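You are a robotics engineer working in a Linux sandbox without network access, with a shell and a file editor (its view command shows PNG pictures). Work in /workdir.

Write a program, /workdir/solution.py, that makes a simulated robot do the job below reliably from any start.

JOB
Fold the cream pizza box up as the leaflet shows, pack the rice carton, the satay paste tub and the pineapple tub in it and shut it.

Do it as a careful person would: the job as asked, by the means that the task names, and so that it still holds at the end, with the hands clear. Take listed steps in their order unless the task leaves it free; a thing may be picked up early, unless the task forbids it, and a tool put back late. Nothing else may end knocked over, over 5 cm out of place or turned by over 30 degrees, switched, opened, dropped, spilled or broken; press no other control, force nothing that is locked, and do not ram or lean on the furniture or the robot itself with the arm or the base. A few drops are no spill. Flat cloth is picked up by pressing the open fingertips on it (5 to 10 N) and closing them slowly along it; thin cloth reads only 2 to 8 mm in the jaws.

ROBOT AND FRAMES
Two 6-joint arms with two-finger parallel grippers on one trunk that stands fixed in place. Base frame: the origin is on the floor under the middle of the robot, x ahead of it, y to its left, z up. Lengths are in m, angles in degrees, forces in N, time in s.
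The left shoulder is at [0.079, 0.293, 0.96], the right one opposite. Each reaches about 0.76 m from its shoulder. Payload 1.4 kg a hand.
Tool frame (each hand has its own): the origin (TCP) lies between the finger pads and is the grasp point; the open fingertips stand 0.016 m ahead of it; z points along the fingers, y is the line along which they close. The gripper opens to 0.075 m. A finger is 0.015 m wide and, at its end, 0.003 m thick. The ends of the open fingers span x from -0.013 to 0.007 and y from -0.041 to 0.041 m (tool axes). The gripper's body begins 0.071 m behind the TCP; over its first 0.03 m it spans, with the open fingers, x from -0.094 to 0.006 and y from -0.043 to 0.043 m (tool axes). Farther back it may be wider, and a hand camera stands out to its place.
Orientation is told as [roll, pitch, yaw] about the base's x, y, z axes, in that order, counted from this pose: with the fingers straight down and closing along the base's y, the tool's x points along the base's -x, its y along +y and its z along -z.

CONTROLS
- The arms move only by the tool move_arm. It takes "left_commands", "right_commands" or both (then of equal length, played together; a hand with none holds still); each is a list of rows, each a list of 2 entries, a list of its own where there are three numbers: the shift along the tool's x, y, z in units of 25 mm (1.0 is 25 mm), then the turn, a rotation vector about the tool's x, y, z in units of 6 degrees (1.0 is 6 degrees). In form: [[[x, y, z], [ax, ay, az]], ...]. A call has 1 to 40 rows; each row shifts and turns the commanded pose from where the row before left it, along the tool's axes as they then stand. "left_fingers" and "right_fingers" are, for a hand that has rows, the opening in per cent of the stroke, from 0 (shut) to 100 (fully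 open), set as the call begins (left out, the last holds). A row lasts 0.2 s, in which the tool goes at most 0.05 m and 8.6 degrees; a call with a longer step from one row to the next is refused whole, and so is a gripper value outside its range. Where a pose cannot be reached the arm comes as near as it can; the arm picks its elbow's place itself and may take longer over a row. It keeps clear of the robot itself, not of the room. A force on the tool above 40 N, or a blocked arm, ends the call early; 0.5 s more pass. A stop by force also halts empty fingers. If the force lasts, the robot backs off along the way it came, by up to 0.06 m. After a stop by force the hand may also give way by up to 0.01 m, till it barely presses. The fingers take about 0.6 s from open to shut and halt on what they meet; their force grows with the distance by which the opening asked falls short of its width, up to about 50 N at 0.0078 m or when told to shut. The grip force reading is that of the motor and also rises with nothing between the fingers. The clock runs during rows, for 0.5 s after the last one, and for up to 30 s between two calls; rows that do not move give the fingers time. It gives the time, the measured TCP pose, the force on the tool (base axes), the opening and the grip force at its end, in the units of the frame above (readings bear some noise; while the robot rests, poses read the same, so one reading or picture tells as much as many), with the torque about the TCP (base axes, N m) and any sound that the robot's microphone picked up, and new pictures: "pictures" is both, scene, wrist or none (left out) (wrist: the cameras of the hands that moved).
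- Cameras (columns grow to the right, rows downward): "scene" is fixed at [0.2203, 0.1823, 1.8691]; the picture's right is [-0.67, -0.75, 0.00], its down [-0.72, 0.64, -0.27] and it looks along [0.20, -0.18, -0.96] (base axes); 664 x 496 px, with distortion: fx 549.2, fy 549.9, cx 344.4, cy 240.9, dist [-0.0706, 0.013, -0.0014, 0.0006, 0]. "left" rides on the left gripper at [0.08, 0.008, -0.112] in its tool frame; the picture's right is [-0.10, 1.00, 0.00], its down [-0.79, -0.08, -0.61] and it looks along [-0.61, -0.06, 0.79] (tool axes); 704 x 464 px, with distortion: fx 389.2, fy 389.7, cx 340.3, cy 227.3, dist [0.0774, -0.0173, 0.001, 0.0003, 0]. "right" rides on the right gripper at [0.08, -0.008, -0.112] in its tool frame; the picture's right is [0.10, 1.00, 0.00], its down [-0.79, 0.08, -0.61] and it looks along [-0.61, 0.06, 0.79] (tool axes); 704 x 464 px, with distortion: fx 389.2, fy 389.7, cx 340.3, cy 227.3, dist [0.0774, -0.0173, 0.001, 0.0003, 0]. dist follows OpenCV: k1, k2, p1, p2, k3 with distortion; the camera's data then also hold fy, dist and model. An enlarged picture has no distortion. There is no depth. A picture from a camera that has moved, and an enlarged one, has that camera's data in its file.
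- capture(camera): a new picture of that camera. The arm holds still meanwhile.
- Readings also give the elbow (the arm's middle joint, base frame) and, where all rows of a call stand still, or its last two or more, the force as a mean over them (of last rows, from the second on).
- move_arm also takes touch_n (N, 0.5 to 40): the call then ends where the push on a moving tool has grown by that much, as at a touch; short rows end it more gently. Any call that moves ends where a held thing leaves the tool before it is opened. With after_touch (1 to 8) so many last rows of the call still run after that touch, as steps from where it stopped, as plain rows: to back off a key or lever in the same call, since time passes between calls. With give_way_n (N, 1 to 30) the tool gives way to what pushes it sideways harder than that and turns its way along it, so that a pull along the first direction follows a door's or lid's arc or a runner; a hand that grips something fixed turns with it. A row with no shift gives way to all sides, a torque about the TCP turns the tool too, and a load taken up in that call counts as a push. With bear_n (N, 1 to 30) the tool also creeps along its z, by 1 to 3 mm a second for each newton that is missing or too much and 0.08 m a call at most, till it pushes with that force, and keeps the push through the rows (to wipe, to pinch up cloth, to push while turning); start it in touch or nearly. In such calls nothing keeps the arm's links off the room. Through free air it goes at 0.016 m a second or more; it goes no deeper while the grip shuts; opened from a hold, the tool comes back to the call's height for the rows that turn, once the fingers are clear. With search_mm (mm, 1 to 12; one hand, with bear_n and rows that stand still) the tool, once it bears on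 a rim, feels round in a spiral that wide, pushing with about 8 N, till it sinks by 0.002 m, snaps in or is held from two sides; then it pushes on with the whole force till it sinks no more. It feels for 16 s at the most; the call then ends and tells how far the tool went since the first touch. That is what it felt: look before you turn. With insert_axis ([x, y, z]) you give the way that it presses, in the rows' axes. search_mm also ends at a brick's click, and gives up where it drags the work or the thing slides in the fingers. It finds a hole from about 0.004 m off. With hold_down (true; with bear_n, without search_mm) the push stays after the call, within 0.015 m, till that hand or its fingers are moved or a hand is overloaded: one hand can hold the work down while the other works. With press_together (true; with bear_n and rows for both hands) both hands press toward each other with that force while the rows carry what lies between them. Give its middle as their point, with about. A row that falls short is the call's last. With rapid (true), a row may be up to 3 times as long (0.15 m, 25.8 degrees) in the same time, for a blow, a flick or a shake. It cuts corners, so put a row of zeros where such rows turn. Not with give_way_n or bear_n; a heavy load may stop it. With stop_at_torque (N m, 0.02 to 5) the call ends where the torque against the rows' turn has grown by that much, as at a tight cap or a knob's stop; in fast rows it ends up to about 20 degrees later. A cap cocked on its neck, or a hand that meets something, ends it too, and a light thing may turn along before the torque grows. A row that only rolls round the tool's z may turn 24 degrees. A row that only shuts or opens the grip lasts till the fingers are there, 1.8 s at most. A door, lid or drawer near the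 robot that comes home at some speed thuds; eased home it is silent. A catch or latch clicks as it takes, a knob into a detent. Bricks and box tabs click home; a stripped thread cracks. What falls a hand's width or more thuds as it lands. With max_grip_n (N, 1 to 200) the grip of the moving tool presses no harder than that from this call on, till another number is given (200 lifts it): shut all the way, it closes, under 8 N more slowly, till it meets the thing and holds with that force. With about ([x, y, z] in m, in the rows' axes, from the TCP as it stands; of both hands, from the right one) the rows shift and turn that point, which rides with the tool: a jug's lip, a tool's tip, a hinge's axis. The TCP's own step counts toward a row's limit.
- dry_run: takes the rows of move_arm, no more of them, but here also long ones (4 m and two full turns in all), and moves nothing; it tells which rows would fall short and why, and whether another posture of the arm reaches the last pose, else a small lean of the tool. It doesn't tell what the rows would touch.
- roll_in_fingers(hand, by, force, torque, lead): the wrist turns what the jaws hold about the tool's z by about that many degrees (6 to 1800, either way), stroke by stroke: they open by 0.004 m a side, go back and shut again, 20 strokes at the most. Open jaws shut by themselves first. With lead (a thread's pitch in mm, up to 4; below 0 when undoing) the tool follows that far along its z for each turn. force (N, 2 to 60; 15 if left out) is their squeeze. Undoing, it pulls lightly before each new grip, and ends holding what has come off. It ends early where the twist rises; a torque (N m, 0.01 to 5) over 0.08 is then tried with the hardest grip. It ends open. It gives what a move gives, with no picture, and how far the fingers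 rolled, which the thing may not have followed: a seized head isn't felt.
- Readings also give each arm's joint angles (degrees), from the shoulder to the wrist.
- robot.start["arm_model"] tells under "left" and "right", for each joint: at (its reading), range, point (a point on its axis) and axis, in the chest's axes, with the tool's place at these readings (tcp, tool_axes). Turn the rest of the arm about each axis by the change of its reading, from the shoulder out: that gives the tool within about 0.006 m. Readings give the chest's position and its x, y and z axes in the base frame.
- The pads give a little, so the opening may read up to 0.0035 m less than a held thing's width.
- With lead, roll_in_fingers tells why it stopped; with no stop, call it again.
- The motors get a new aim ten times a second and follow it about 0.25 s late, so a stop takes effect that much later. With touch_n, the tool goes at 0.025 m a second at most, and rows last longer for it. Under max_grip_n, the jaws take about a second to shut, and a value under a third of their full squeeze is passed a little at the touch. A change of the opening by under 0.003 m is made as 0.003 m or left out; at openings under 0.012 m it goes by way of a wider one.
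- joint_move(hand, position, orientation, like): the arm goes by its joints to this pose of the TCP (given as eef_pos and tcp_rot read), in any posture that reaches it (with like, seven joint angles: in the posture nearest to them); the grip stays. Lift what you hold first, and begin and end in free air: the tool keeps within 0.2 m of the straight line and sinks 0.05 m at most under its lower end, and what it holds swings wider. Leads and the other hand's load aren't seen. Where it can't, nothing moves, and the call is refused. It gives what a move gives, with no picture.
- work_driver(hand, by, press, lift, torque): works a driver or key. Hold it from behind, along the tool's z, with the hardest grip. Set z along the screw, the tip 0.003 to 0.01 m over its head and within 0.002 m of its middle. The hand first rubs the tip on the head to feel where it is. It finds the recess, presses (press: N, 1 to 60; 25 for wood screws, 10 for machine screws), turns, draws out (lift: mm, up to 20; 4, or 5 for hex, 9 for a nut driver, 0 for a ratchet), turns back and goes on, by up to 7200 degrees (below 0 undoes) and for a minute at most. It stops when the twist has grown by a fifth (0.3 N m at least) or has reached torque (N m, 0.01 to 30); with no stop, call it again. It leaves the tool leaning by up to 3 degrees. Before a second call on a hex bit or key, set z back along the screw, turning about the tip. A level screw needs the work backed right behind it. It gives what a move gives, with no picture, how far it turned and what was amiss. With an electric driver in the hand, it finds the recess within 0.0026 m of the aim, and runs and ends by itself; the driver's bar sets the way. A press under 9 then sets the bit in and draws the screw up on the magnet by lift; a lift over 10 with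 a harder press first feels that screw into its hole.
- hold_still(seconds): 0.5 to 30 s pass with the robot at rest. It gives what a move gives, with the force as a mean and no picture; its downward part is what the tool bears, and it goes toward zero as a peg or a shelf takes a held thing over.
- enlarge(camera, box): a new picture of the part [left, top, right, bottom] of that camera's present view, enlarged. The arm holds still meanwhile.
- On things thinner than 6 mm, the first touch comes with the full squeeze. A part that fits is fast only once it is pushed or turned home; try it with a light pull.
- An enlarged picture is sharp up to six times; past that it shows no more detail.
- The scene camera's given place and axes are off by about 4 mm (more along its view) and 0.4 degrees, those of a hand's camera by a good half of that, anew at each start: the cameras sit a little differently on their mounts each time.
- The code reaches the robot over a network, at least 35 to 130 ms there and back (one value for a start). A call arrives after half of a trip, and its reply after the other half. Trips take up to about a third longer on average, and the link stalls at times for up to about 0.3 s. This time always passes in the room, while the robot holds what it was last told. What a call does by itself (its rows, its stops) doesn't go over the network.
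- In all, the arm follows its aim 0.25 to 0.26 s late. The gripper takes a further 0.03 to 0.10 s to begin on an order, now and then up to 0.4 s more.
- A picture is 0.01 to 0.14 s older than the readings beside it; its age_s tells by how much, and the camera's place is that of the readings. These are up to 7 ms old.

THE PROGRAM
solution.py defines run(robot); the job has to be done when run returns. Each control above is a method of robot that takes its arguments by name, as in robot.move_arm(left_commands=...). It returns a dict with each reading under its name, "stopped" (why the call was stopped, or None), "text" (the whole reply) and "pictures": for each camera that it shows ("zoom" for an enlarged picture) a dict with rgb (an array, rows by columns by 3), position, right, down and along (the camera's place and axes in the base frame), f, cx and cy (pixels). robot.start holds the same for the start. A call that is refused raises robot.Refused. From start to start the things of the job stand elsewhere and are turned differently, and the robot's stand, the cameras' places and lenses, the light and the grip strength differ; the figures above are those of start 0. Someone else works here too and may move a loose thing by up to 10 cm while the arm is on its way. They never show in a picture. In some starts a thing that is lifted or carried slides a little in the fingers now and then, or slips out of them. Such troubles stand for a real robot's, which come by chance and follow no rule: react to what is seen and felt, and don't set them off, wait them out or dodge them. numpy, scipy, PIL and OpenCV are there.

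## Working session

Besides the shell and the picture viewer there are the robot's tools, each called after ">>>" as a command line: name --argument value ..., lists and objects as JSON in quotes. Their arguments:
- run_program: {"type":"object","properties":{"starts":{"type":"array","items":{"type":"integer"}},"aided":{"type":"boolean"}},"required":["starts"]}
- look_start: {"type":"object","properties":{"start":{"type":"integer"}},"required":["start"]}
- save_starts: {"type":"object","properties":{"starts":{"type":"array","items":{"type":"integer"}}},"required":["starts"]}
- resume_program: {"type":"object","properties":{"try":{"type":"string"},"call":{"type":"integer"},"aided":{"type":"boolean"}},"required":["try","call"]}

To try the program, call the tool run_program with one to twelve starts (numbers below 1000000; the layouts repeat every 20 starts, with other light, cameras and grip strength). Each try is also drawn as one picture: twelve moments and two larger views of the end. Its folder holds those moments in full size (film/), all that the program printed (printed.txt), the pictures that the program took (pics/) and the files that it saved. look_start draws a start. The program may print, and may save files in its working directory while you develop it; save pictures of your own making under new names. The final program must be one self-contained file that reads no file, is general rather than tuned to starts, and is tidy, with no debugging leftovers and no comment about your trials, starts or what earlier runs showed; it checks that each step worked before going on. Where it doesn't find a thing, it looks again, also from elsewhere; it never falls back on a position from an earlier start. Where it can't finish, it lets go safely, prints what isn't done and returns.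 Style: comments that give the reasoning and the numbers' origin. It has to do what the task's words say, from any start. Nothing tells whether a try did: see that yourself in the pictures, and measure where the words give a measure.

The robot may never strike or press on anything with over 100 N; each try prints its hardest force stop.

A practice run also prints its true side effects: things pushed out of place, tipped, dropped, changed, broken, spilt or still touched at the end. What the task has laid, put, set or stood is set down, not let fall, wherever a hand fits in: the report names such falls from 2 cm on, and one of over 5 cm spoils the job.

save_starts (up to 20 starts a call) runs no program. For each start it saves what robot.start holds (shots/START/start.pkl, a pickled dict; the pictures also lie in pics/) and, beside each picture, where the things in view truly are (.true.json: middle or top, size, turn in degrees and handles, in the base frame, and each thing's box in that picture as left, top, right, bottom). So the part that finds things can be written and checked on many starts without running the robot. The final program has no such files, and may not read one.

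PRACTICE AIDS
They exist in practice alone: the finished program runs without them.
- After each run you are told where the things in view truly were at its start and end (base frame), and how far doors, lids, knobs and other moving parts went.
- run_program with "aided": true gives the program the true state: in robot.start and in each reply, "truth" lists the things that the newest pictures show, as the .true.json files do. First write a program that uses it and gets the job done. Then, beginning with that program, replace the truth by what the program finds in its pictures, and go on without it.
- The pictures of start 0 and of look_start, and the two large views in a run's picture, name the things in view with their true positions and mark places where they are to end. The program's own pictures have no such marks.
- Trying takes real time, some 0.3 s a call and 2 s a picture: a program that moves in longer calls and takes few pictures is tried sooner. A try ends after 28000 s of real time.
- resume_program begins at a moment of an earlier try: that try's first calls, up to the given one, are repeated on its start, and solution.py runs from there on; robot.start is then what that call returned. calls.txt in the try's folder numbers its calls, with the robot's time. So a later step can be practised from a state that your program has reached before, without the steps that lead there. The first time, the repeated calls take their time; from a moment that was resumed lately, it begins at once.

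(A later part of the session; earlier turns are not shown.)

```bash
cd /workdir; cat src/d_cam.py src/e_eyes.py dev/s1.py dev/V.py dev/lay.py
```

```text
# ----------------------------------------------------------------------------------------------------- cameras

class Camera:
    """A lens and its pose; the columns of R are the picture's right, down and line of sight."""

    def __init__(self, picture, position, R):
        self.picture, self.position, self.R = picture, position, R
        self.size = A(picture['rgb'].shape[1::-1])

    @classmethod
    def told(cls, picture):
        R = Rotation.from_matrix(A([picture['right'], picture['down'], picture['along']]).T).as_matrix()
        return cls(picture, A(picture['position'], float), R)

    def nudged(self, by):
        """Shifted (mm) and turned (degrees) in its own axes."""
        return Camera(self.picture, self.position + self.R @ by[:3] / 1000, self.R @ turn(by[3:]))

    def project(self, points):
        """Pixels of the points; those behind the camera or far off its axis land well outside the picture."""
        v, lens = (points - self.position) @ self.R, self.picture
        z = np.maximum(v[..., 2], 0.5 * np.hypot(v[..., 0], v[..., 1]) + 1e-6)
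        x, y = v[..., 0] / z, v[..., 1] / z
        k1, k2, p1, p2, _ = lens.get('dist', np.zeros(5))
        r = x * x + y * y
        gain = 1 + k1 * r + k2 * r * r
        x, y = x * gain + 2 * p1 * x * y + p2 * (r + 2 * x * x), y * gain + p1 * (r + 2 * y * y) + 2 * p2 * x * y
        return np.stack([lens['f'] * x + lens['cx'], lens.get('fy', lens['f']) * y + lens['cy']], -1)

    def sees(self, pixels, border=3):
        return ((pixels > border) & (pixels < self.size - 1 - border)).all(-1)

    def cover(self, solids, grow):
        """Mask of what these convex solids hide."""
        mask = np.zeros(self.size[::-1], np.uint8)
        for corners in solids:
            corners = corners[(corners - self.position) @ self.R[:, 2] > 0.01]
            if len(corners) > 2:
                cv2.fillConvexPoly(mask, cv2.convexHull(self.project(corners).astype(np.int32)), 1)
        return cv2.dilate(mask, np.ones((2 * grow + 1,) * 2, np.uint8)) > 0


def hand_solids(p, R, gap, parts=2):
    """Corner points of both fingers and of the first parts of the palm."""
    fingers = [(FINGER / 1000 + Y * gap / 2) * [1, s, 1] for s in (-1, 1)]
    return [p + v @ R.T for v in fingers + [v / 1000 for v in PALM[:parts]]]


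TRUNK = block((-0.1, 0.165), (-0.39, 0.39), (0.8, 0.865))     # the plate that the arms stand on

# Hues as log(red/green), log(blue/green), counted from the table's own, which takes out a camera's colour cast.
CARD_HUE, BOARD_HUE = (0.24, -0.03), (0.43, -0.24)


class View:
    """A picture, sorted into table, card and the rest. solids is what of the robot may be in the way."""

    def __init__(self, camera, solids, tint=None):
        self.camera, self.open = camera, ~camera.cover(solids, 6)
        rgb = cv2.GaussianBlur(camera.picture['rgb'].astype(np.float32), (0, 0), 0.8) + 2
        hue = np.log(rgb[..., ::2] / rgb[..., 1:2])
        lit = self.open & (rgb[..., 1] > 22) & (rgb.max(-1) < 254)
        if tint is None:            # the table is the greenest large surface
            green = hue[lit & (abs(hue + 0.17) < 0.19).all(-1)]
            tint = np.median(green[green[:, 0] <= np.percentile(green[:, 0], 25)], 0) if len(green) else A([-.14, -.18])
        like = hue[lit & (abs(hue - tint) < 0.06).all(-1)]
        self.tint = np.median(like, 0) if len(like) > 5000 else tint
        self.hue, self.light = hue - self.tint, np.log(rgb[..., 1])
        red, blue = np.moveaxis(self.hue, -1, 0)
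        self.table = lit & (abs(red) < 0.11) & (abs(blue) < 0.14)
        self.card = lit & (red > 0.15) & (red < 0.38) & (blue < 0.02) & (blue > -0.25)
        # Red beyond the table's share is nil on the table, sunlit or shaded, and mixes linearly across an edge.
        beyond = (rgb[..., 0] * np.exp(-self.tint[0]) - rgb[..., 1]) / np.expm1(CARD_HUE[0])
        self.rise = self._slope(beyond) / cv2.GaussianBlur(rgb[..., 1], (0, 0), 5)[..., None]
        self.shade = self._slope(self.light)

    @staticmethod
    def _slope(image):
        return np.stack([cv2.Sobel(image.astype(np.float32), cv2.CV_32F, *d, scale=1 / 8) for d in ((1, 0), (0, 1))], -1)

    def like(self, hue, within):
        return self.open & (norm(self.hue - hue) < within)

    def read(self, image, pixels):
        """The image at these pixels; nil outside it."""
        flat = pixels.reshape(-1, 2).astype(np.float32)
        flat = np.resize(flat, (len(flat) // 1000 + 1, 1000, 2))
        values = cv2.remap(image.astype(np.float32, copy=False), flat, None, cv2.INTER_LINEAR)
        return values.reshape(-1, *image.shape[2:])[:pixels.size // 2].reshape(pixels.shape[:-1] + image.shape[2:])

    def edge(self, pixels, normals):
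        """How clearly card ends at these pixels against the table, and how clearly the shade changes there."""
        against_table = -dot(self.read(self.rise, pixels), normals) * self.read(self.table, pixels + 4 * normals)
        return np.maximum(against_table, 0) / 0.12, abs(dot(self.read(self.shade, pixels), normals)) / 0.07


def contour(box, camera, names):
    """The named panels' edges as this camera sees them: points, pixels, outward normals in the picture, whether
    each is an outline (a crease is one only where both its panels lie to the same side), and its panel."""
    parts = []
    for name in names:
        flat, inward, crease = EDGES[name]
        (R, o), parent = box.placed(name), box.placed(PANELS[name].parent)[0]
        points = o[..., None, :] + flat @ np.swapaxes(R, -1, -2) / 1000
        own, beside = inward @ np.swapaxes(R, -1, -2), -inward @ np.swapaxes(parent, -1, -2)
        face, sight = R[..., None, :, 2], unit(points - camera.position)
        out = unit(np.cross(np.cross(own, face), sight))
        out *= -col(np.sign(dot(out, own)))
        outline = ~crease | (dot(out, beside) < -0.15)
        # A cut face that looks up is lit and counts as card; one that looks sideways is nearly black and does not.
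        counted = np.where(dot(own, sight) > 0, np.clip(0.25 - own[..., 2], 0, 1), 1)
        points = points + np.where(col(crease), out, face * col(np.sign(dot(out, face)) * (2 * counted - 1))) * CARD / 2000
        parts.append(np.broadcast_arrays(points, out, col(outline), col([CREASES.index(name)] * len(flat))))
    shape = np.broadcast_shapes(*(p[0].shape[:-2] for p in parts))
    points, out, outline, panel = (np.concatenate([np.broadcast_to(v, shape + v.shape[-2:]) for v in column], -2)
                                   for column in zip(*parts))
    pixels = camera.project(points)
    return points, pixels, unit(camera.project(points + out / 1000) - pixels + 1e-9), outline[..., 0], panel[..., 0]


def in_sight(view, box, points, pixels, names=PANELS):
    seen = view.camera.sees(pixels, 6) & (view.read(view.open, pixels) > 0.5) & (points[..., 2] > TABLE - 0.003)
    seen[seen] = ~box.hides(view.camera.position, points[seen], names)
    return seen


def support(views, box, names, still):
    """How well the pictures bear out the named panels: about 1 for each edge point that is where the box has it,
    below 0 where there is no edge or bare table; still is the box whose other panels may hide them. Also
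    returns how many points were in sight."""
    score = count = 0
    for view in views:
        points, pixels, normals, outline, _ = contour(box, view.camera, names)
        seen = outline & in_sight(view, still, points, pixels, [n for n in PANELS if box is still or n not in names])
        colour, shade = view.edge(pixels, normals)
        bare = view.read(view.table, pixels - 3 * normals) * view.read(view.table, pixels - normals)
        found = np.maximum(np.minimum(colour, 1), 0.8 * np.minimum(shade, 1) * (1 - bare))
        score, count = score + (seen * (found - 0.35 - 0.5 * bare)).sum(-1), count + seen.sum(-1)
    return score, count


def scan(views, box, ranges):
    """Tries all angles of one crease, or of a few in a row, within the ranges given, and keeps the best."""
    names = family(next(iter(ranges)))
    values = []
    for name, (low, high) in ranges.items():        # steps that move the farthest edge by 2.5 mm
        panel = PANELS[name]
        lever = max(norm(np.cross(PANELS[n].points - panel.pivot, panel.axis)).max() for n in family(name))
        values.append(steps(low, high, np.degrees(2.5 / lever)))
    tried = dict(zip(ranges, grid(*values)))
    score = np.concatenate([support(views, box.bent({n: v[i:i + 200] for n, v in tried.items()}), names, box)[0]
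                            for i in range(0, len(tried[names[0]]), 200)])
    return box.bent({name: v[score.argmax()] for name, v in tried.items()})


def refine(views, box, free, place, slack, reaches=(5, 3, 2, 2), shades=True):
    """Gauss-Newton fit of the box's edges to the pictures'.

    free: the creases that may turn, with the spread (degrees) of their prior; place: that of x, y, yaw and tilt;
    slack: that of each camera's pose (mm, degrees). reaches: how far (pixels) edges are sought, round by round.
    Returns the box, the cameras, the number of edge points that fit, and the information matrix.
    """
    spread = np.r_[list(free.values()), place, np.tile(np.repeat(slack, 3), len(views))] + 1e-9
    first, n, x = box, len(free), np.zeros(len(spread))
    cameras = [view.camera for view in views]
    for reach in reaches:
        rows, misses = [], []
        for k, (view, camera) in enumerate(zip(views, cameras)):
            points, pixels, normals, outline, panel = contour(box, camera, CREASES)
            seen = outline & view.camera.sees(pixels, 6) & (view.read(view.open, pixels) > 0.5)
            seen[seen] = ~box.hides(camera.position, points[seen])
            points, pixels, normals, panel = points[seen], pixels[seen], normals[seen], panel[seen]
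            offsets = np.arange(-reach - 1.5, reach + 1.6, 0.5)
            colour, shade = view.edge(pixels[:, None] + normals[:, None] * col(offsets), normals[:, None])
            strength = np.where(col(colour.max(1, initial=0) > 0.6), colour, shade * shades)
            best = (np.minimum(strength, 2 + strength / 5) * np.exp(-(offsets / (reach + 1)) ** 2)).argmax(1)
            peak = strength ** 4 * (abs(offsets - col(offsets[best])) < 1.6)
            found = strength[np.arange(len(best)), best] > 0.6
            pull = np.stack([dot(camera.project(points + d * 1e-4) - pixels, normals) for d in np.eye(3)], -1) * 1e4

            def swing(axis, through):       # pixels per degree
                return np.radians(dot(pull, np.cross(axis, points - through)))

            J = np.zeros((len(points), len(x)))
            for i, name in enumerate(free):
                J[:, i] = swing(box.along(name, PANELS[name].axis), box.at(name, PANELS[name].pivot)) * \
                    np.isin(panel, [CREASES.index(m) for m in family(name)])
            J[:, n:n + 4] = np.c_[pull[:, :2], swing(UP, box.frame.origin), swing(box.frame.ex, box.frame.at(0, -88, 0))]
            J[:, n + 4 + 6 * k:][:, :6] = -np.c_[pull @ camera.R / 1000, A([swing(a, camera.position)
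                                                                           for a in camera.R.T]).T]
            rows.append(J[found])
            misses.append(dot(peak[found], offsets) / peak[found].sum(1))
        J, miss, change = np.vstack(rows) * spread, np.concatenate(misses), np.zeros(len(x))
        for _ in range(4):      # neighbouring points err alike, so each counts as if good to 1.5 pixels only
            weight = 1 / (1 + ((miss - J @ change) / (0.3 * reach)) ** 2) / max(1.5, reach / 2) ** 2
            information = J.T @ (J * col(weight))
            change = np.linalg.solve(information + np.eye(len(x)), J.T @ (weight * miss) - x / spread)
        x = x + change * spread
        box = Box(Frame(*first.frame.place + x[n:n + 4]), first.angles).bent({m: first[m] + d for m, d in zip(free, x)})
        cameras = [view.camera.nudged(d) for view, d in zip(views, x[n + 4:].reshape(-1, 6))]
    return box, cameras, int((abs(miss - J @ change) < 1).sum()), information / np.outer(spread, spread)


# A map of the table from above, for finding things that may be anywhere.
CELL, MAP_CORNER, MAP_SIZE = 0.004, A([0.0, -0.6]), (240, 330)


def from_above(view, image, height):
    """The image laid on a level plane at this height; rows run along x."""
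    cells = np.stack(np.meshgrid(*map(np.arange, MAP_SIZE), indexing='ij'), -1) * CELL + MAP_CORNER
    return view.read(image, view.camera.project(np.dstack([cells, np.full(MAP_SIZE, height)])))


def stencil(shapes, ring, size=91):
    """+1 inside these convex outlines (m, about the middle), as much below 0 in a ring round them; sums to 0."""
    inside = np.zeros((2 * size + 1,) * 2, np.uint8)
    for shape in shapes:
        cv2.fillConvexPoly(inside, cv2.convexHull(((shape[:, 1::-1] / CELL + size) * 16).astype(np.int32)), 1, shift=4)
    around = (inside == 0) & (cv2.distanceTransform(1 - inside, cv2.DIST_L2, 3) <= ring / CELL)
    return (inside / inside.sum() - around / around.sum()).astype(np.float32) / 2


def best_place(score_at, yaws, near=None, within=9.0):
    """The best (score, x, y, yaw) in the maps that score_at gives for each yaw."""
    cells = np.stack(np.meshgrid(*map(np.arange, MAP_SIZE), indexing='ij'), -1) * CELL + MAP_CORNER
    allowed = True if near is None else norm(cells - near[:2]) < within
    best = (-9.0,)
    for yaw in yaws:
        score = np.where(allowed, score_at(yaw), -9)
        best = max(best, (float(score.max()), *cells.reshape(-1, 2)[score.argmax()], yaw))
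    return best


def matched(signal, pattern):
    return cv2.filter2D(signal, -1, pattern, borderType=cv2.BORDER_CONSTANT)


def seek_box(views, box, swing, within):
    """Finds the box, folded as it is, within this distance and turn of where it was. Returns it and a score to 1."""
    signals = [from_above(view, 1.0 * view.card - view.table, TABLE + CARD / 1000) for view in views]

    def score_at(yaw):
        there, total = box.put(box.frame.moved(dyaw=yaw)), 0
        for view, signal in zip(views, signals):
            eye = view.camera.position
            shadows = [eye + (s - eye) * col((eye[2] - TABLE - CARD / 1000) / np.maximum(eye[2] - s[:, 2], 0.03))
                       for s in there.solids()]
            total = total + matched(signal, stencil([s[:, :2] - box.frame.place[:2] for s in shadows], 0.025))
        return total / len(views)

    score, x, y, yaw = best_place(score_at, np.arange(-swing, swing + 1, 3), box.frame.place, within)
    return box.put(Frame(x, y, box.frame.place[2] + yaw, box.frame.place[3])), score


# ------------------------------------------------------------------------------------------------- calibration
# The hands and their cameras lie up to some degrees from where they are read. The flat blank is a pattern of known
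# shape, so pictures of it from many postures tell each arm's errors, and with them where its fingertips truly are.

ERROR_SPREAD = np.r_[[2.5] * 6, 0.1, 0.4, 0.6, 1.0, 0.6, 0.3, [2.2] * 3, [0.22] * 3]    # prior, from the robot's data
SCENE_SPREAD = A([4, 4, 8, 0.4, 0.4, 0.4])
VIEW_NOISE = A([0.6] * 3 + [0.1] * 3)       # mm, degrees: what the error model leaves unexplained in one posture


def carried(camera, start, end):
    """The camera after what it rides on has gone from the pose start to end."""
    Q = end[1] @ start[1].T
    return Camera(camera.picture, end[0] + Q @ (camera.position - start[0]), Q @ camera.R)


def difference(a, b):
    return np.r_[(b.position - a.position) @ a.R * 1000, turned(a.R, b.R)]


class Shot:
    """A picture with what is needed to work out its camera's true pose."""

    def __init__(self, picture, arm):
        self.told, self.arm = Camera.told(picture), arm
        self.q = arm and ik(arm.side, *arm.read_pose())[0]

    def camera(self, errors):
        if not self.arm:
            return self.told.nudged(errors)
        hand = Posture(self.arm.side, A([self.q, self.q + bend(self.q, self.arm.side, errors)]))
        return carried(self.told, *zip(hand.p, hand.R)).nudged(errors[12:])


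def aim_at_blank(view, box):
    """The camera turned so that the flat blank falls where the picture has it (tried in steps of 1.5 degrees)."""
    points, pixels, normals, outline, _ = contour(box, view.camera, CREASES)
    ahead = outline & (unit(points - view.camera.position) @ view.camera.R[:, 2] > 0.55)
    points, normals = points[ahead][::3], normals[ahead][::3]
    signal = cv2.GaussianBlur(1.0 * view.card - view.table, (0, 0), 4)
    turns = np.stack(grid(*[np.arange(-r, r + 1, 1.5) for r in (12, 12, 10.5)]), -1)
    R, eye = view.camera.R, view.camera.position
    pixels = view.camera.project(eye + (points - eye) @ R @ turn(turns) @ R.T)
    inside, outside = (view.read(signal, pixels + d * normals) for d in (-8, 8))
    score = np.minimum(inside, -outside).sum(1)
    return view.camera.nudged(np.r_[0, 0, 0, turns[score.argmax()]])


def sight_blank(view, box, rough):
    """The camera's pose as the flat blank shows it and that pose's weight, or None if too little of it fits."""
    if rough:
        view.camera = aim_at_blank(view, box)
    _, (camera,), fitting, information = refine([view], box, {}, (0, 0, 0, 0), (20, 4),
                                                (12, 8, 5, 3, 2, 2) if rough else (6, 4, 2, 2), shades=False)
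    points, pixels, _, outline, _ = contour(box, camera, CREASES)
    if fitting < max(50, 0.55 * (outline & in_sight(view, box, points, pixels)).sum()):
        return None
    covariance = np.linalg.inv(information[4:, 4:] + 1e-5 * np.eye(6)) + np.diag(VIEW_NOISE ** 2)
    return camera, np.linalg.cholesky(np.linalg.inv(covariance)).T


def fit_errors(rig, sightings):
    """Both arms' errors, the scene camera's and the blank's places, from (shot, blank's frame, camera, weight)."""
    frames = list({id(s[1]): s[1] for s in sightings}.values())
    spread = np.r_[ERROR_SPREAD, ERROR_SPREAD, SCENE_SPREAD, [0.05, 0.05, 5] * len(frames)]

    def split(x):
        x = x * spread
        return ({rig.left: x[:18], rig.right: x[18:36], None: x[36:42]},
                [f.moved(*d) for f, d in zip(frames, x[42:].reshape(-1, 3))])

    def misses(x):
        errors, moved = split(x)
        out = [x]
        for shot, frame, camera, weight in sightings:
            truly = moved[frames.index(frame)]
            seen = carried(camera, (frame.origin, frame.R), (truly.origin, truly.R))
            miss = weight @ difference(seen, shot.camera(errors[shot.arm]))
            out.append(miss / np.sqrt(1 + norm(miss) / 6))      # one bad picture must not spoil the rest
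        return np.concatenate(out)

    return split(least_squares(misses, np.zeros(len(spread)), max_nfev=15, ftol=1e-4).x)

import pickle,builtins,time
def log(*a):
    with open('log.txt','a') as f: builtins.print(*a,file=f)
def things(r): return r['truth']['things'] if isinstance(r['truth'],dict) else r['truth']
def run(robot):
    t0=time.time(); rig=Rig(robot); T={t['name']:t for t in things(robot.start)}; rng=np.random.default_rng(0); rec=[]
    def note(r):
        T.update({t['name']:t for t in things(r)})
    def jgo(arm,q,opening=None):
        q0=ik(arm.side,*arm.command)[0]; P=Posture(arm.side,np.linspace(q0,q,int(abs(q-q0).max()/6)+2)[1:]); z0=min(P.p[-1,2],arm.command[0][2])
        arm.move(*[Aim(p+UP*max(0,z0-p[2]),R) for p,R in zip(P.p,P.R)],opening=opening,step=.045,rest=1)
    def snap(cam,tag):
        r=robot.capture(camera=cam); note(r); rec.append(dict(tag=tag,cam=cam,pic=r['pictures'][cam],reply={k:v for k,v in rig.reply.items() if k not in ('pictures','truth')},truth=things(r)))
    mount={}
    for arm in rig.arms:
        c=Camera.told(robot.start['pictures'][arm.name]); p,R=arm.command; mount[arm]=Camera(c.picture,(c.position-p)@R,R.T@c.R)
        arm.get_in_step(); log('in step',rig.reply['t'],(arm.read_pose()[0]-p).round(4))
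    REST={a:ik(a.side,A([.25,.43*a.side,1.0]),turn(UP,35*a.side)@DOWN)[0] for a in rig.arms}
    for arm in sorted(rig.arms,key=lambda a:-a.side*a.command[0][1]): jgo(arm,REST[arm],0)
    snap('scene','rest'); log('rest',rig.reply['t'],time.time()-t0)
    b=T['cream pizza box']; F=Frame(*b['centre'][:2],b['yaw']); box=Box(F); rim=np.vstack([box.at(n,RIMS[n][0]) for n in PANELS])[::4]
    for arm in rig.arms:
        m=mount[arm]; mask=m.cover(hand_solids(np.zeros(3),np.eye(3),0),8); N=4000
        p=A([.18,-.35 if arm.side<0 else -.1,.84])+rng.random((N,3))*[.3,.55,.22]
        R=turn(heading(rng.random(N)*360),rng.random(N)*50)@turn(UP,rng.random(N)*360)@DOWN
        q,mg=ik(arm.side,p,R); ok=mg>8; p,R,q=p[ok],R[ok],q[ok]; C=Posture(arm.side,q).capsules(0)
        ok=(trunk_gap(C)>.02)&(arms_gap(C,arm.other.bodies()[0])>.06)&((C[...,2]-col(CAPSULE_RADIUS)).min((1,2))>.83)&((C[...,0]+col(CAPSULE_RADIUS)-.36*(C[...,2]-.74)).max((1,2))<.44)
        p,R,q=p[ok],R[ok],q[ok]; v=(rim-p[:,None])@R; uv=m.project(v); see=m.sees(uv); i=np.clip(uv.astype(int),0,m.size-1); see&=~mask[i[...,1],i[...,0]]
        d=rim-(p+R@m.position)[:,None]; w=(see*(-d[...,2]/norm(d)>.45)*.3/norm(d)).mean(1)
        good=np.argsort(-w)[:max(30,int((w>.35).sum()))]; pick=[good[0]]
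        for k in range(7):
            pick.append(good[np.argmax(norm((q[good,None]-q[pick])/[30,30,30,30,25,60]).min(1)*w[good]**.5)])
        cur=REST[arm]; log(arm.name,len(q),(w>.35).sum(),w[pick].round(2))
        while pick:
            k=min(pick,key=lambda k:abs(q[k]-cur).max()); pick.remove(k); cur=q[k]; jgo(arm,cur); snap(arm.name,'cal')
        jgo(arm,REST[arm]); log('done',rig.reply['t'],time.time()-t0)
    pickle.dump(rec,open('rec.pkl','wb'))
import pickle,glob,time,sys,os
os.environ['OMP_NUM_THREADS']='1'
for _f in sorted(glob.glob('/workdir/src/[a-y]_*.py')): exec(compile(open(_f).read(),_f,'exec'))
np.set_printoptions(precision=3,suppress=True,linewidth=220)
def mont(ims,cols,w,name='/workdir/v/g.png'):
    ims=[cv2.resize(i,(w,int(w*ims[0].shape[0]/ims[0].shape[1])),interpolation=cv2.INTER_AREA) for i in ims]
    while len(ims)%cols: ims.append(ims[0]*0)
    cv2.imwrite(name,np.vstack([np.hstack(ims[k:k+cols]) for k in range(0,len(ims),cols)])[...,::-1])
LAY={0:(.303,(.697,.247),(.762,-.175)),1:(.17,(.615,.24),(.675,-.175)),2:(.16,(.53,.21),(.575,-.206)),3:(.244,(.628,.378),(.612,-.05)),4:(.19,(.59,.28),(.531,-.131)),5:(.297,(.69,.181),(.8,-.22)),6:(.19,(.51,.26),(.516,-.175)),7:(.26,(.737,.372),(.628,-.037)),8:(.256,(.666,.287),(.644,-.137)),9:(.2,(.56,.35),(.497,-.066)),10:(.17,(.553,.325),(.544,-.097)),11:(.215,(.725,.172),(.628,-.237)),12:(.247,(.728,.194),(.678,-.228)),13:(.303,(.731,.21),(.74,-.21)),14:(.2,(.625,.21),(.61,-.206)),15:(.315,(.8,.144),(.697,-.262)),16:(.16,(.572,.397),(.556,-.034)),17:(.25,(.753,.153),(.637,-.253)),18:(.284,(.744,.319),(.697,-.106)),19:(.17,(.65,.153),(.55,-.253))}
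def truth0(s):
    T={}
    for c in ('scene','left','right'):
        t=json.load(open(f'/workdir/shots/{s}/pics/000_{c}.true.json')); t=t['things'] if isinstance(t,dict) else t
        for x in t: T[x['name']]=x
    return T
BOARD={0:(.489,-.174,-34),1:(.375,-.138,-127),2:(.364,-.222,89),3:(.455,-.117,86),4:(.323,-.188,-75),5:(.488,-.268,-66),6:(.344,-.106,139),7:(.428,-.134,-138),8:(.421,-.142,156),9:(.296,-.184,132),10:(.404,-.243,-145),11:(.379,-.275,95),12:(.52,-.186,157),13:(.476,-.233,-151),14:(.454,-.256,-99),15:(.487,-.256,-117),16:(.305,-.115,20),17:(.482,-.232,-133),18:(.576,-.072,-14),19:(.293,-.165,79)}
BLANK={0:(.525,.201,5),1:(.347,.187,35),2:(.286,.045,-3),3:(.443,.187,-1),4:(.346,.159,-24),5:(.455,.017,31),6:(.266,.206,28),7:(.481,.209,27),8:(.403,.192,30),9:(.286,.176,-17),10:(.329,.076,18),11:(.484,.032,5),12:(.405,.131,32),13:(.555,.2,17),14:(.385,.036,-4),15:(.535,.075,31),16:(.326,.243,6),17:(.419,.192,-14),18:(.477,.255,19),19:(.381,.211,-9)}
```

```bash
cd /workdir; cat dev/plan.py dev/exe.py
```

```text
def pads(d,tilts,leans,azs=(0,)):
    """orientations in which a finger's pad faces along the level direction d"""
    g=A([(t,l,a,c) for t in tilts for l in leans for a in azs for c in (-1,1)],float)
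    D=col(cosd(g[:,2]))*d+col(sind(g[:,2]))*np.cross(UP,d)
    z0=D*col(sind(g[:,0]))-UP*col(cosd(g[:,0])); x0=col(g[:,3])*np.cross(UP,D); c,s=col(cosd(g[:,1])),col(sind(g[:,1]))
    z,x=z0*c-x0*s,x0*c+z0*s; y=np.cross(z,x)
    return g,np.stack([x,y,z],-1),-np.sign(dot(y,D))
def hand_gap(p,R,gap,pts,tip=None,skip=0):
    """least distance of the points to the hand, for each pose"""
    X=((pts-p[...,None,:])@R).astype(np.float32); d=lambda E,X:(X@E[:,:3].T+E[:,3]).max(-1)
    Y=X.copy(); Y[...,1]=abs(Y[...,1])-gap/2; f=d(_FING,Y)
    if skip: f=np.where(np.linalg.norm(X-tip[...,None,:],axis=-1)<skip,1,f)
    return np.min([f]+[d(E,X) for E in _REST],0).min(-1)
def thin(pts,step):
    return pts[np.unique((pts/step).round().astype(int),axis=0,return_index=True)[1]]
class Option:
    """K ways to lead a tool point through M points"""
    def __init__(s,h,R,tip,P,f,gap,cost,clouds,label=None,skip=.014,margin=5,room=.002):
        K,M=len(R),P.shape[-2]; R=np.broadcast_to(R[:,None] if R.ndim==3 else R,(K,M,3,3)); tip=A(tip,float)
        tip=np.broadcast_to(tip[:,None] if tip.ndim==2 else tip,(K,M,3)); P=np.broadcast_to(P,(K,M,3)); f=np.broadcast_to(A(f,float),(K,M,3))
        p=P-mv(R,tip); q,m=vik(h,p,R); qc=loaded(h,q,f,tip); off=np.linalg.norm(vfk(h,qc)[0][3][0]-p,axis=-1).max(1)
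        m=np.minimum(m,np.minimum(qc-QLO,QHI-qc).min(-1)+3).min(1); low=(p[...,2,None]+R[...,2,:]@LOWPTS.T).min((1,2))
        i=np.flatnonzero((m>margin)&(low>.752)&(off<.108)); s.why=[K,int((m>margin).sum()),len(i)]
        C=vcaps(h,np.concatenate([q[i],qc[i]],1),gap); ok=body_gap(h,C).min(1,initial=1)>0; i,C=i[ok],C[ok]; s.why.append(len(i))
        for j,c in enumerate(clouds):
            j=min(j,M-1)
            for part in np.array_split(c[np.argsort(-c[:,2])],len(c)//200+1):
                if len(part) and len(i): ok=hand_gap(p[i,j],R[i,j],gap,part,tip[i,j],skip)>room; i,C=i[ok],C[ok]
        s.why.append(len(i)); cost=cost+np.clip(15-m,0,None)*.3+off*30; o=np.argsort(cost[i]); i=i[o]; s.C=C[o]
        s.h,s.gap=h,gap; s.p,s.R,s.tip,s.f,s.q,s.qc,s.cost,s.m,s.off=(x[i] for x in (p,R,tip,f,q,qc,cost,m,off))
        s.label=None if label is None else label[i]
    def way(s,k): return [(s.p[k,j],s.R[k,j],s.f[k,j],s.tip[k,j]) for j in range(s.p.shape[1])]
    def tell(s,k): return f'{s.h} {s.label[k] if s.label is not None else k} cost {s.cost[k]:.1f} m {s.m[k]:.0f} off {s.off[k]*1000:.0f}'
def pair(pairs,want=.012,nw=16):
    best=(30,)
    for W,H in pairs:
        for w in range(min(nw,len(W.cost))):
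            i=np.arange(len(H.cost)); d=np.ones(len(i)); M=W.q.shape[1]
            for j in [M-1,2*M-1,M//2,M+M//2]+list(range(2*M)):
                c=W.cost[w]+H.cost[i]+np.maximum(0,want-d)*1000; ok=c<best[0]; i,d=i[ok],d[ok]
                if not len(i): break
                d=np.minimum(d,vapart(H.C[i,j//M],W.C[w,j]))
            else:
                c=W.cost[w]+H.cost[i]+np.maximum(0,want-d)*1000; k=c.argmin()
                if c[k]<best[0]: best=c[k],W,w,H,i[k],d[k]
    if len(best)==1: raise SystemError('no plan '+' | '.join(f'{x.h} {x.why}' for p in pairs for x in p))
    c,W,w,H,o,d=best; print('PLAN',W.tell(w),'| hold',H.tell(o),'| apart',round(d*1000))
    return W,w,H,o
def holders(h,F,spots,N,cl,leans=(0,15,30,45),side=(0,0,0)):
    g,R=hands(F,leans,range(0,360,45),range(0,360,30)); n=len(g); spots=A(spots,float)
    P=np.repeat(A([F.P(*s[:2],3) for s in spots]),n,0)[:,None]; lab=np.c_[np.repeat(spots[:,:2],n,0),np.tile(g,(len(spots),1))]
    cl=thin(cl[cl[:,2]>.7455],.006)
    return Option(h,np.tile(R,(len(spots),1,1)),T0,P,A(side)-N*UP,0,np.repeat(spots[:,2],n)+lab[:,2]*.02,[cl],lab,skip=0,room=.005)
def fam(n): return [n]+[k for c,P in PANELS.items() if P[0]==n for k in fam(c)]
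def raised(F,st,names=None):
    c=cloud(F,st,names); return c[c[:,2]>.7445]
def side_path(s,a0,a1=176,y=-45):
    """finger tip (x,z), force (x,z) and angle for overfolding a side"""
    out=[]
    for a in list(np.arange(a0,a1-5,12.))+[a1]:
        c,n=A([cosd(a),sind(a)]),A([-sind(a),cosd(a)]); deep=np.interp(a,[60,90],[16,9])
        edge=44.8*c-1.5*n+A([-deep*sind(8),-deep]); face=np.interp(a,[90,130,176],[36,38,36])*c-2.5*n; w=np.clip((a-78)/12,0,1)
        P=edge*(1-w)+face*w+[81.5,1.5]; P[1]=max(P[1],2); f=np.interp(a,[60,100],[6,7.5])*n-np.interp(a,[20,60],[4,0])*c
        out.append((a,A([s*P[0],y,P[1]]),A([s*f[0],0,f[1]])))
    return out
def plan_side(F,st,s,a0,N=18):
    n='side'+'-+'[s>0]; pairs=[]; others=raised(F,st,[k for k in PANELS if k not in fam(n)])
    cl=np.vstack([others]+[cloud(F,{**st,n:a},fam(n)) for a in (90,115,140,170)])
    for h,e in (('right',-1),('left',1)):
        g,R,sg=pads(-s*F.ex,(4,8,12),(0,15,30,42)); gap=.045; ys=(20,45,65); tip=np.c_[np.where(g[:,1]>0,.005,0),sg*gap/2,0*sg+.015]
        paths=[side_path(s,a0,y=e*y) for y in ys]; rep_=lambda x:np.repeat(A(x),len(g),0); til=lambda x:np.concatenate([x]*len(ys))
        W=Option(h,til(R),til(tip),rep_([[F.P(*p) for _,p,_ in path] for path in paths]),A([F.R@f for _,_,f in paths[0]]),gap,til(abs(g[:,0]-8)*.1+g[:,1]*.02)+rep_(ys)*.02,[others]*len(paths[0]),np.c_[til(g),rep_(ys)*e]); W.angles=[a for a,_,_ in paths[0]]
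        pairs.append((W,holders(OTHER[h],F,[(s*x,-e*v,v*.03+(15-x)*.04) for x in (15,-10) for v in (15,40,65)],N,cl,side=s*F.ex*4)))
    return pair(pairs)
def tipped(F,st,s,a):
    """points of the blank while all but side s is swung up by a about that side's crease"""
    n='side'+'-+'[s>0]; piv=F.P(s*81.5,0,1.5); c=cloud(F,st,[k for k in PANELS if k not in fam(n)])
    c=piv+(c-piv)@rv(s*F.ey,a).T; return c[c[:,2]>.7455]
def plan_seesaw(F,st,s,top=50,N=20):
    b=st.get('side'+'+-'[s>0],0); angs=[0,3,6,10,15,21,28,35,42,top]; pairs=[]; piv=F.P(s*81.5,0,1.5); d=s*F.ex
    cl=np.vstack([tipped(F,st,s,a) for a in (top/2,top+8)])
    for h in ('right','left'):
        g,R,sg=pads(d,(8,14),(0,15,30,42)); gap=.06; ys=(-70,-30,15,60); tip=np.c_[np.where(g[:,1]>0,.005,0),sg*gap/2,0*sg+.015]
        deep=min(10,44.8*sind(b)); e=[F.P(-s*(81.5+44.8*cosd(b)),y,1+44.8*sind(b)) for y in ys]
        P=A([[piv+rv(s*F.ey,a)@(x-piv)-UP*deep/1000 for a in angs] for x in e]); f=A([rv(s*F.ey,a)@(d*np.interp(a,[20,50],[7,4])+UP*min(2,a*.2)) for a in angs])
        rep_=lambda x:np.repeat(A(x),len(g),0); til=lambda x:np.concatenate([x]*len(ys))
        W=Option(h,til(R),til(tip),rep_(P),f,gap,til(abs(g[:,0]-14)*.05+g[:,1]*.03)+abs(rep_(ys)-20)*.015,[],np.c_[til(g),rep_(ys)]); W.angles=angs
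        pairs.append((W,holders(OTHER[h],F,[(s*94,v,abs(v-30)*.02) for v in (-60,-30,0,30,60)],N,cl)))
    return pair(pairs)
def _edge(a,b,n): return np.linspace(a,b,n)
FPTS=np.vstack([_edge((x0,s*3,16),(x1,s*y1,z1),34) for s in (-1,1) for x0,x1,y1,z1 in ((6,7,25,-52),(-6,-94,20,-35),(0,-30,25,-52))]+[_edge((-6,0,16),(-94,0,-35),34)])/1000
def touch_path(F,st,n,spot,angles,R):
    """where the shut fingers' tip has to be to bear on panel n's outer face at spot"""
    P=[]; C=[]; N=[]; poly=PANELS[n][3]; X=(FPTS-T0)@np.swapaxes(R,-1,-2)@F.R*1000
    for j,a in enumerate(angles):
        Q,t=posed({**st,n:a})[n]; sp=A(spot,float); sp=sp[j] if sp.ndim==2 else sp; Y=(X if X.ndim==3 else X[:,j])@Q+[*sp,0]
        c=Y[np.arange(len(Y)),np.where(_inside(poly,Y),Y[...,2],-99).argmax(-1)]; C.append(c); N.append(F.R@Q[:,2])
        P.append(F.P(*(Q@[*sp,0]+t))-c[:,2:]*N[-1]/1000)
    return np.stack(P,1),np.stack(C,1),A(N)
def hold_spots(kind):
    if kind=='f': return [(x,y,abs(y-60)*.005+abs(x)*.01) for x in (-35,0,35) for y in (20,60,108)]
    return [(x,y,abs(y+40)*.005+abs(x)*.01) for x in (-35,0,35) for y in (-10,-45,-110)]
def plan_ear(F,st,n,top=156,N=12):
    s=1 if n[-1]=='+' else -1; e=-1 if n[0]=='f' else 1; a0=min(st.get(n,0),60)-16; angs=np.linspace(a0,top,int((top-a0)/20)+2); pairs=[]
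    g,R0=hands(F,(0,12,24,36),range(0,360,30),range(0,360,20)); ks=(0,.3,.6,.9)
    R=np.concatenate([A([rv(UP,s*e*k*(a-70)) for a in angs])[None]@R0[:,None] for k in ks]); g=np.c_[np.tile(g,(len(ks),1)),np.repeat(ks,len(R0))]
    P,C,Nn=touch_path(F,st,n,(s*95,e*124),angs,R); lever=abs(C[...,1])-83.5; tipping=(abs(C[...,0])-81.5)/np.maximum(lever,1)*cosd(angs)
    cost=np.clip(tipping.max(1)-.35,0,9)*6+np.clip(-tipping.min(1)-.35,0,9)*1.5+C[...,2].mean(1)*.1+g[:,0]*.01+g[:,3]*.5
    ok=(lever.min(1)>18)&(cost<9); g,R,P,cost=np.c_[g,tipping.max(1),tipping.min(1)][ok].round(2),R[ok],P[ok],cost[ok]
    others=thin(raised(F,st,[k for k in PANELS if k!=n]),.006); cl=np.vstack([others]+[cloud(F,{**st,n:a},[n]) for a in (60,110,150)])
    for h in ('right','left'):
        W=Option(h,R,T0,P,Nn*1.5,0,cost,[others]*len(angs),g,skip=0,room=.003); W.angles=angs
        pairs.append((W,holders(OTHER[h],F,hold_spots(n[0]),N,cl,leans=(0,20,40))))
    return pair(pairs)
def many(g,R,tip,paths,ys):
    rep_=lambda x:np.repeat(A(x),len(g),0); til=lambda x:np.concatenate([x]*len(ys))
    return til(R),til(tip),rep_(paths),til(g),rep_(ys)
def front_holders(h,F,st,N):
    return holders(h,F,[(x,y,abs(y-20)*.01+abs(x)*.01) for x in (-35,0,35) for y in (-5,20,45)],N,np.vstack([raised(F,st),cloud(F,{**st,'front':90},fam('front'))]),leans=(0,15,30,45),side=-F.ey*2)
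def plan_front_lift(F,st,top):
    a0=st.get('front',0); angs=[a0,a0+3,a0+6]+list(np.arange(a0+11,top,7.))+[top]; pairs=[]; deep=min(14,95*sind(max(a0,0)))
    g,R,sg=pads(F.ey,(6,12),(0,15,30,42)); gap=.06; xs=(-12,12); tip=np.c_[np.where(g[:,1]>0,.005,0),sg*gap/2,0*sg+.015]
    paths=[[F.P(x,-86.5-95*cosd(a),1+95*sind(a)-deep) for a in angs] for x in xs]
    f=A([rv(-F.ex,a)@(F.ey*np.interp(a,[25,60],[6,1.5])+UP*np.interp(a-a0,[0,10],[0,2.8])) for a in angs])
    R,tip,P,g,x=many(g,R,tip,paths,xs)
    for h in ('right','left'):
        W=Option(h,R,tip,P,f,gap,abs(g[:,0]-12)*.05+g[:,1]*.03,[raised(F,st,[k for k in PANELS if k not in fam('front')])]*len(angs),np.c_[g,x]); W.angles=angs
        pairs.append((W,front_holders(OTHER[h],F,st,14)))
    return pair(pairs)
def roll_path():
    return [(-165,50),(-140,72),(-112,84),(-88,86),(-74,82),(-62,72),(-55,65),(-61,62),(-58,53),(-57,44),(-57,34),(-58,24),(-59,18)]
def plan_roll(F,st):
    pairs=[]; g,R,sg=pads(F.ey,(0,),(0,)); gap=.035; xs=(-10,); tip=np.c_[np.where(g[:,1]>0,.005,0),-sg*gap/2,0*sg+.015]
    paths=[[F.P(x,y,z) for y,z in roll_path()] for x in xs]
    f=A([F.R@A([0,y,z]) for y,z in [(0,0),(2,2),(3,1),(3,0),(5,-2),(4,-5),(3,-6),(0,-6),(0,-9),(0,-11),(0,-9),(0,-7),(0,-6)]])
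    R,tip,P,g,x=many(g,R,tip,paths,xs)
    for h in ('right','left'):
        W=Option(h,R,tip,P,f,gap,abs(g[:,0])*.05+g[:,1]*.03+abs(x)*.01,[raised(F,st,['side-','side+','bear-','bear+'])]*len(f),np.c_[g,x],room=.006)
        pairs.append((W,front_holders(OTHER[h],F,st,14)))
    return pair(pairs)
def plan_front_lift(F,st,top):
    angs=[0,2,4,7,11,16,22]+list(np.arange(29,top,7.))+[top]; pairs=[]; gap=.07
    T=[posed({'front':a,'top':.47*min(a,14),'inner':.39*min(a,14)})['inner'] for a in angs]
    for s in (-1,):
        g,R,sg=pads(-s*F.ex,(8,13),(0,15,30,42)); tip=np.c_[np.where(g[:,1]>0,.005,0),sg*gap/2,0*sg+.015]
        P=A([F.P(*(Q@[s*76.5,-172,1]+t)) for Q,t in T]); f=A([-s*F.ex*5+F.R@A([0,sind(a),cosd(a)])*min(3.1,a*.25) for a in angs])
        for h in ('right','left'):
            W=Option(h,R,tip,P,f,gap,abs(g[:,0]-13)*.05+g[:,1]*.03,[raised(F,st,[k for k in PANELS if k not in fam('front')])]*len(angs),g); W.angles=angs; W.out=s*F.ex
            pairs.append((W,holders(OTHER[h],F,[(x,y,abs(y+30)*.03+abs(x)*.01) for x in (-35,0,35) for y in (-45,-25,-5,20)],20,np.vstack([raised(F,st),cloud(F,{**st,'front':top},fam('front'))]),leans=(0,15,30,45),side=s*F.ex*3)))
    return pair(pairs)

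def plan_tuck(F,st,h,p,R,N=24):
    W=Option(h,R[None],T0,(p+R@T0)[None],(0,0,0),.012,A([0.]),[],margin=0)
    g,Rs=hands(F,(0,15,30,45),range(0,360,30),range(0,360,20)); xs=(-60,-40,40,55,68); n=len(g)
    P=np.repeat(A([F.P(x,-80,50) for x in xs]),n,0)[:,None]; lab=np.c_[np.repeat(xs,n),np.tile(g,(len(xs),1))]
    H=Option(OTHER[h],np.tile(Rs,(len(xs),1,1)),T0,P,-N*UP,0,lab[:,1]*.02+abs(lab[:,0])*.02+abs(cosd(lab[:,3])),[],lab)
    return pair([(W,H)])
def parkpose(h): sg=SG[h]; return A([.27,.42*sg,1.0]),rpy(0,0,30*sg)
def travel(b,h,p,R,f=None,up=.06,top=.86):
    p0,R0=b.true(h); b.trim[h]=np.zeros(6); a=p0+UP*max(0,min(.12,max(top-p0[2],up*(p0[2]<.9)))); c=p+UP*max(0,top-p[2])
    while ik(h,a,R0)[1]<1 and a[2]>p0[2]: a=a-UP*.01
    qa,qb=ik(h,a,R0)[0],ik(h,c,R)[0]; n=int(abs(qb-qa).max()/6)+1
    way=[(a,R0)]+[fk(h,qa+(qb-qa)*k/n)[:2] for k in range(1,n+1)]; z0=min(a[2],c[2])
    way=[(x+UP*max(0,z0-x[2]),X) for x,X in way]
    b.move(h,way[0],step=.04); b.move(h,way[1:]+[(p,R)],f,step=.04)
def park(b,*hs):
    for h in hs: travel(b,h,*parkpose(h))
    print('parked',hs,b.last['t'])
def resumed(robot,cal=14):
    b=CBot(robot,CAL[cal])
    for h in b.cmd: b.cmd[h]=b.aim(h,*parkpose(h))
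    return b
def press(b,H,o):
    p,R,f,tip=H.way(o)[0]; h=H.h; travel(b,h,p+UP*.03,R,0); b.move(h,(p+UP*.008,R)); b.settle(h)
    b.move(h,[(p,R),(p,R,-5*UP,tip)],step=.004); b.move(h,(p,R,f,tip),step=.01)
def unpress(b,h):
    p,R=b.want[h]; b.move(h,[(p,R,-2*UP,T0),(p+UP*.03,R)],step=.01)
def lead(b,h,steps,tol=.003,n=3,fmax=14,gain=.7,each=None,**kw):
    """steps: p,R,f,tip,free"""
    off=b.trim[h].copy()
    for i,(p,R,f,tip,u) in enumerate(steps):
        p=p+f*.0006; goal=p+R@tip; u=A(u,float)
        for k in range(n):
            t,T=b.true(h); e=goal-t-T@tip; pp=p-u*(u@e)*(k>0); q=ik(h,pp,R)[0]; J=fk(h,q)[2]
            ff=np.degrees(J.T@np.r_[f,np.cross(R@tip,f)]/KQ)
            b.play({h:b.line(b.cmd[h],fk(h,q-b.dq(h,q)+ff+off)[:2],.02)},**kw)
            if b.last['stopped'] or 'out of reach' in b.last['text'] or 'other arm' in b.last['text']: raise SystemError('short')
            t,T=b.true(h); e=goal-t-T@tip; slack=u*(u@e); e=e-slack
            new=off+gain*(ik(h,p-slack,R)[0]-ik(h,t,T)[0]); tot=np.linalg.norm(np.linalg.lstsq(J.T,KQ*np.radians(new+ff),rcond=None)[0][:3])
            if tot<max(fmax,np.linalg.norm(f)+3): off=new
            if np.linalg.norm(e)<tol: break
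        b.want[h]=(p,R)
        if each: each(i,k)
def shot(b,F,tag,*names,cams=('right',)):
    for c in cams: b.snap(c,c[0]+tag)
    bx=b.T['box']; print('  ##',tag,'t',b.last['t'],' '.join(f"{k}={b.T[TRUE[k]]['now']}{'' if TRUE[k] in b.new else '?'}" if TRUE[k] in b.T else '' for k in names),'box',F.inv(A(bx['centre'])),bx['yaw'],bx['tilt'])
def reframe(b): bx=b.T['box']; return Frame(bx['centre'],bx['yaw'])
def overfold_side(b,F,st,s,a0,N=22):
    W,w,H,o=plan_side(F,st,s,a0,N); h=W.h; n='side'+'-+'[s>0]; way=W.way(w); press(b,H,o); b.tips(H.h,F)
    p,R,f,tip=way[0]; out=s*F.ex
    travel(b,h,p+out*.012+UP*.03,R,60); b.move(h,(p+out*.012,R)); b.settle(h); b.move(h,(p,R,-out*4,tip),step=.005); b.tips(h,F)
    steps=[(p,R,f,tip,(0,0,0)) for (p,R,f,tip),a in zip(way,W.angles)]
    def each(i,k): b.tips(h,F,f'{W.angles[i]:.0f} {k}'); i%2 or shot(b,F,f'{n}{i}',n,'fear'+n[-1],'bear'+n[-1],cams=(h,))
    lead(b,h,steps,each=each); p,R,f,tip=way[-1]
    b.move(h,(p,R,-UP*14,tip),step=.01); b.tips(h,F); shot(b,F,n+'down',n,cams=(h,))
    b.move(h,[w[:2] for w in way[:5:-1]]+[(way[6][0]+out*.012+UP*.04,R)],step=.01); shot(b,F,n+'rel',n,'fear'+n[-1],'bear'+n[-1],cams=(h,))
    park(b,h); unpress(b,H.h); park(b,H.h)
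def seesaw(b,F,st,s,top=50):
    W,w,H,o=plan_seesaw(F,st,s,top); h=W.h; n='side'+'-+'[s>0]; way=W.way(w); press(b,H,o); b.tips(H.h,F)
    p,R,f,tip=way[0]; out=-s*F.ex; flat=st.get('side'+'+-'[s>0],0)<3
    travel(b,h,p+out*.007+UP*.03,R,80); b.move(h,(p+out*.007+UP*.008,R)); b.settle(h)
    b.move(h,[(p+out*.007,R),(p+out*.007,R,-UP*2*flat,tip)],step=.003); b.move(h,(p,R,f-UP*2*flat,tip),step=.004); b.tips(h,F)
    for i,j in ((1,4),(4,7),(7,10)):
        b.move(h,way[i:j],step=.01); b.tips(h,F); shot(b,F,f'ss{n}{i}',n,'side'+'+-'[s>0],'back','lid','wing'+n[-1],cams=(h,H.h))
    p=way[3][0]; b.move(h,[(w[0],R,w[2]*.5,tip) for w in way[:3:-1]]+[(p+out*.015,R),(p+out*.015+UP*.04,R)],step=.02); shot(b,F,f'ss{n}rel',n,'back','lid','wing'+n[-1],cams=(h,H.h))
    park(b,h); unpress(b,H.h); park(b,H.h); shot(b,F,f'ss{n}end',n,'back','lid','wing'+n[-1],cams=('scene',))
def state(b): return {k:b.T[v]['now'] for k,v in TRUE.items() if v in b.T}
def look(b,tag=''):
    b.snap('scene'); print('  ##',tag,{k:v for k,v in state(b).items() if abs(v)>1},'unseen',[k for k,v in TRUE.items() if v not in b.new],b.T['box']['centre'],b.T['box']['yaw']); return reframe(b),state(b)
def fold_ear(b,F,st,n):
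    W,w,H,o=plan_ear(F,st,n); h=W.h; way=W.way(w); press(b,H,o); p,R,f,tip=way[0]
    travel(b,h,p+UP*.05,R,0); b.move(h,(p,R)); b.settle(h,1)
    def each(i,k): i%3 or shot(b,F,f'{n}{i}',n,'side'+n[-1],cams=(h,))
    lead(b,h,[x+((0,0,0),) for x in way[1:]],n=2,each=each); b.r.hold_still(seconds=5); b.tips(h,F); shot(b,F,n+'top',n,'side'+n[-1],cams=(h,))
    back=[x[:2] for x,a in zip(way,W.angles) if a>60][::-1]; b.move(h,back+[(back[-1][0]+UP*.05,back[-1][1])],step=.02); shot(b,F,n+'rel',n,'side'+n[-1],cams=(h,))
    park(b,h); unpress(b,H.h); park(b,H.h); st[n]=b.T[TRUE[n]]['now']
FR=('front','top','inner')
def lift_front(b,F,st,top):
    W,w,H,o=plan_front_lift(F,st,top); h=W.h; way=W.way(w); press(b,H,o); b.tips(H.h,F)
    p,R,f,tip=way[0]; out=W.out; flat=st.get('front',0)<3
    travel(b,h,p+out*.007+UP*.03,R,80); b.move(h,(p+out*.007+UP*.008,R)); b.settle(h)
    b.move(h,[(p+out*.007,R),(p+out*.007,R,-UP*2*flat,tip)],step=.003); b.move(h,(p,R,f-UP*2*flat,tip),step=.004); b.tips(h,F)
    for i in range(1,len(way),2):
        b.move(h,way[i:i+2],step=.01); b.tips(h,F); shot(b,F,f'fl{top}_{i}',*FR,cams=(h,))
    b.r.hold_still(seconds=4)
    back=[(x[0],R,x[2]*.5,tip) for x,a in zip(way,W.angles) if a>top*.4][::-1]; p=back[-1][0]
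    b.move(h,back+[(p+out*.02,R),(p+out*.02+UP*.04,R)],step=.02); shot(b,F,f'fl{top}rel',*FR,cams=(h,))
    park(b,h); unpress(b,H.h); park(b,H.h); st.update({k:b.T[TRUE[k]]['now'] for k in FR})
def roll(b,F,st):
    W,w,H,o=plan_roll(F,st); h=W.h; way=W.way(w); press(b,H,o); b.tips(H.h,F); p,R,f,tip=way[0]
    travel(b,h,p-F.ey*.02,R,47); b.move(h,(p,R)); b.settle(h)
    def each(i,k): b.tips(h,F,f'{i} {k}'); shot(b,F,f'roll{i}',*FR,'side-','side+','fear-','fear+',cams=(h,))
    lead(b,h,[x+((0,0,0),) for x in way[1:]],n=2,each=each,fmax=18); p,R,f,tip=way[-1]
    b.trim[h]*=0; q=p+F.ey*(-82-F.inv(p)[1])/1000+UP*.003; bar=T0
    b.move(h,(q+F.ey*.006,R,-UP*8,tip),32,hold=3); b.tips(h,F); shot(b,F,'pinch0',*FR,cams=(h,))
    b.move(h,(q+F.ey*.006,R),hold=1); b.move(h,(q,R),0,hold=5); b.tips(h,F); shot(b,F,'pinch1',*FR,cams=(h,))
    for D,N in ((0,18),(0,13),(0,10),(0,7),(12,30),(14,18),(14,13),(14,10),(14,7),(14,4)):
        b.move(h,(q,R,-UP*D,bar),0,hold=5,step=.005,max_grip_n=N); b.tips(h,F); shot(b,F,f'relax{D}_{N}',*FR,cams=(h,))
    b.move(h,(q,R),40,hold=3); b.move(h,(q+UP*.07,R)); shot(b,F,f'pinchrel',*FR,'side-','side+','fear-','fear+',cams=(h,))
    park(b,h); unpress(b,H.h); park(b,H.h)
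```

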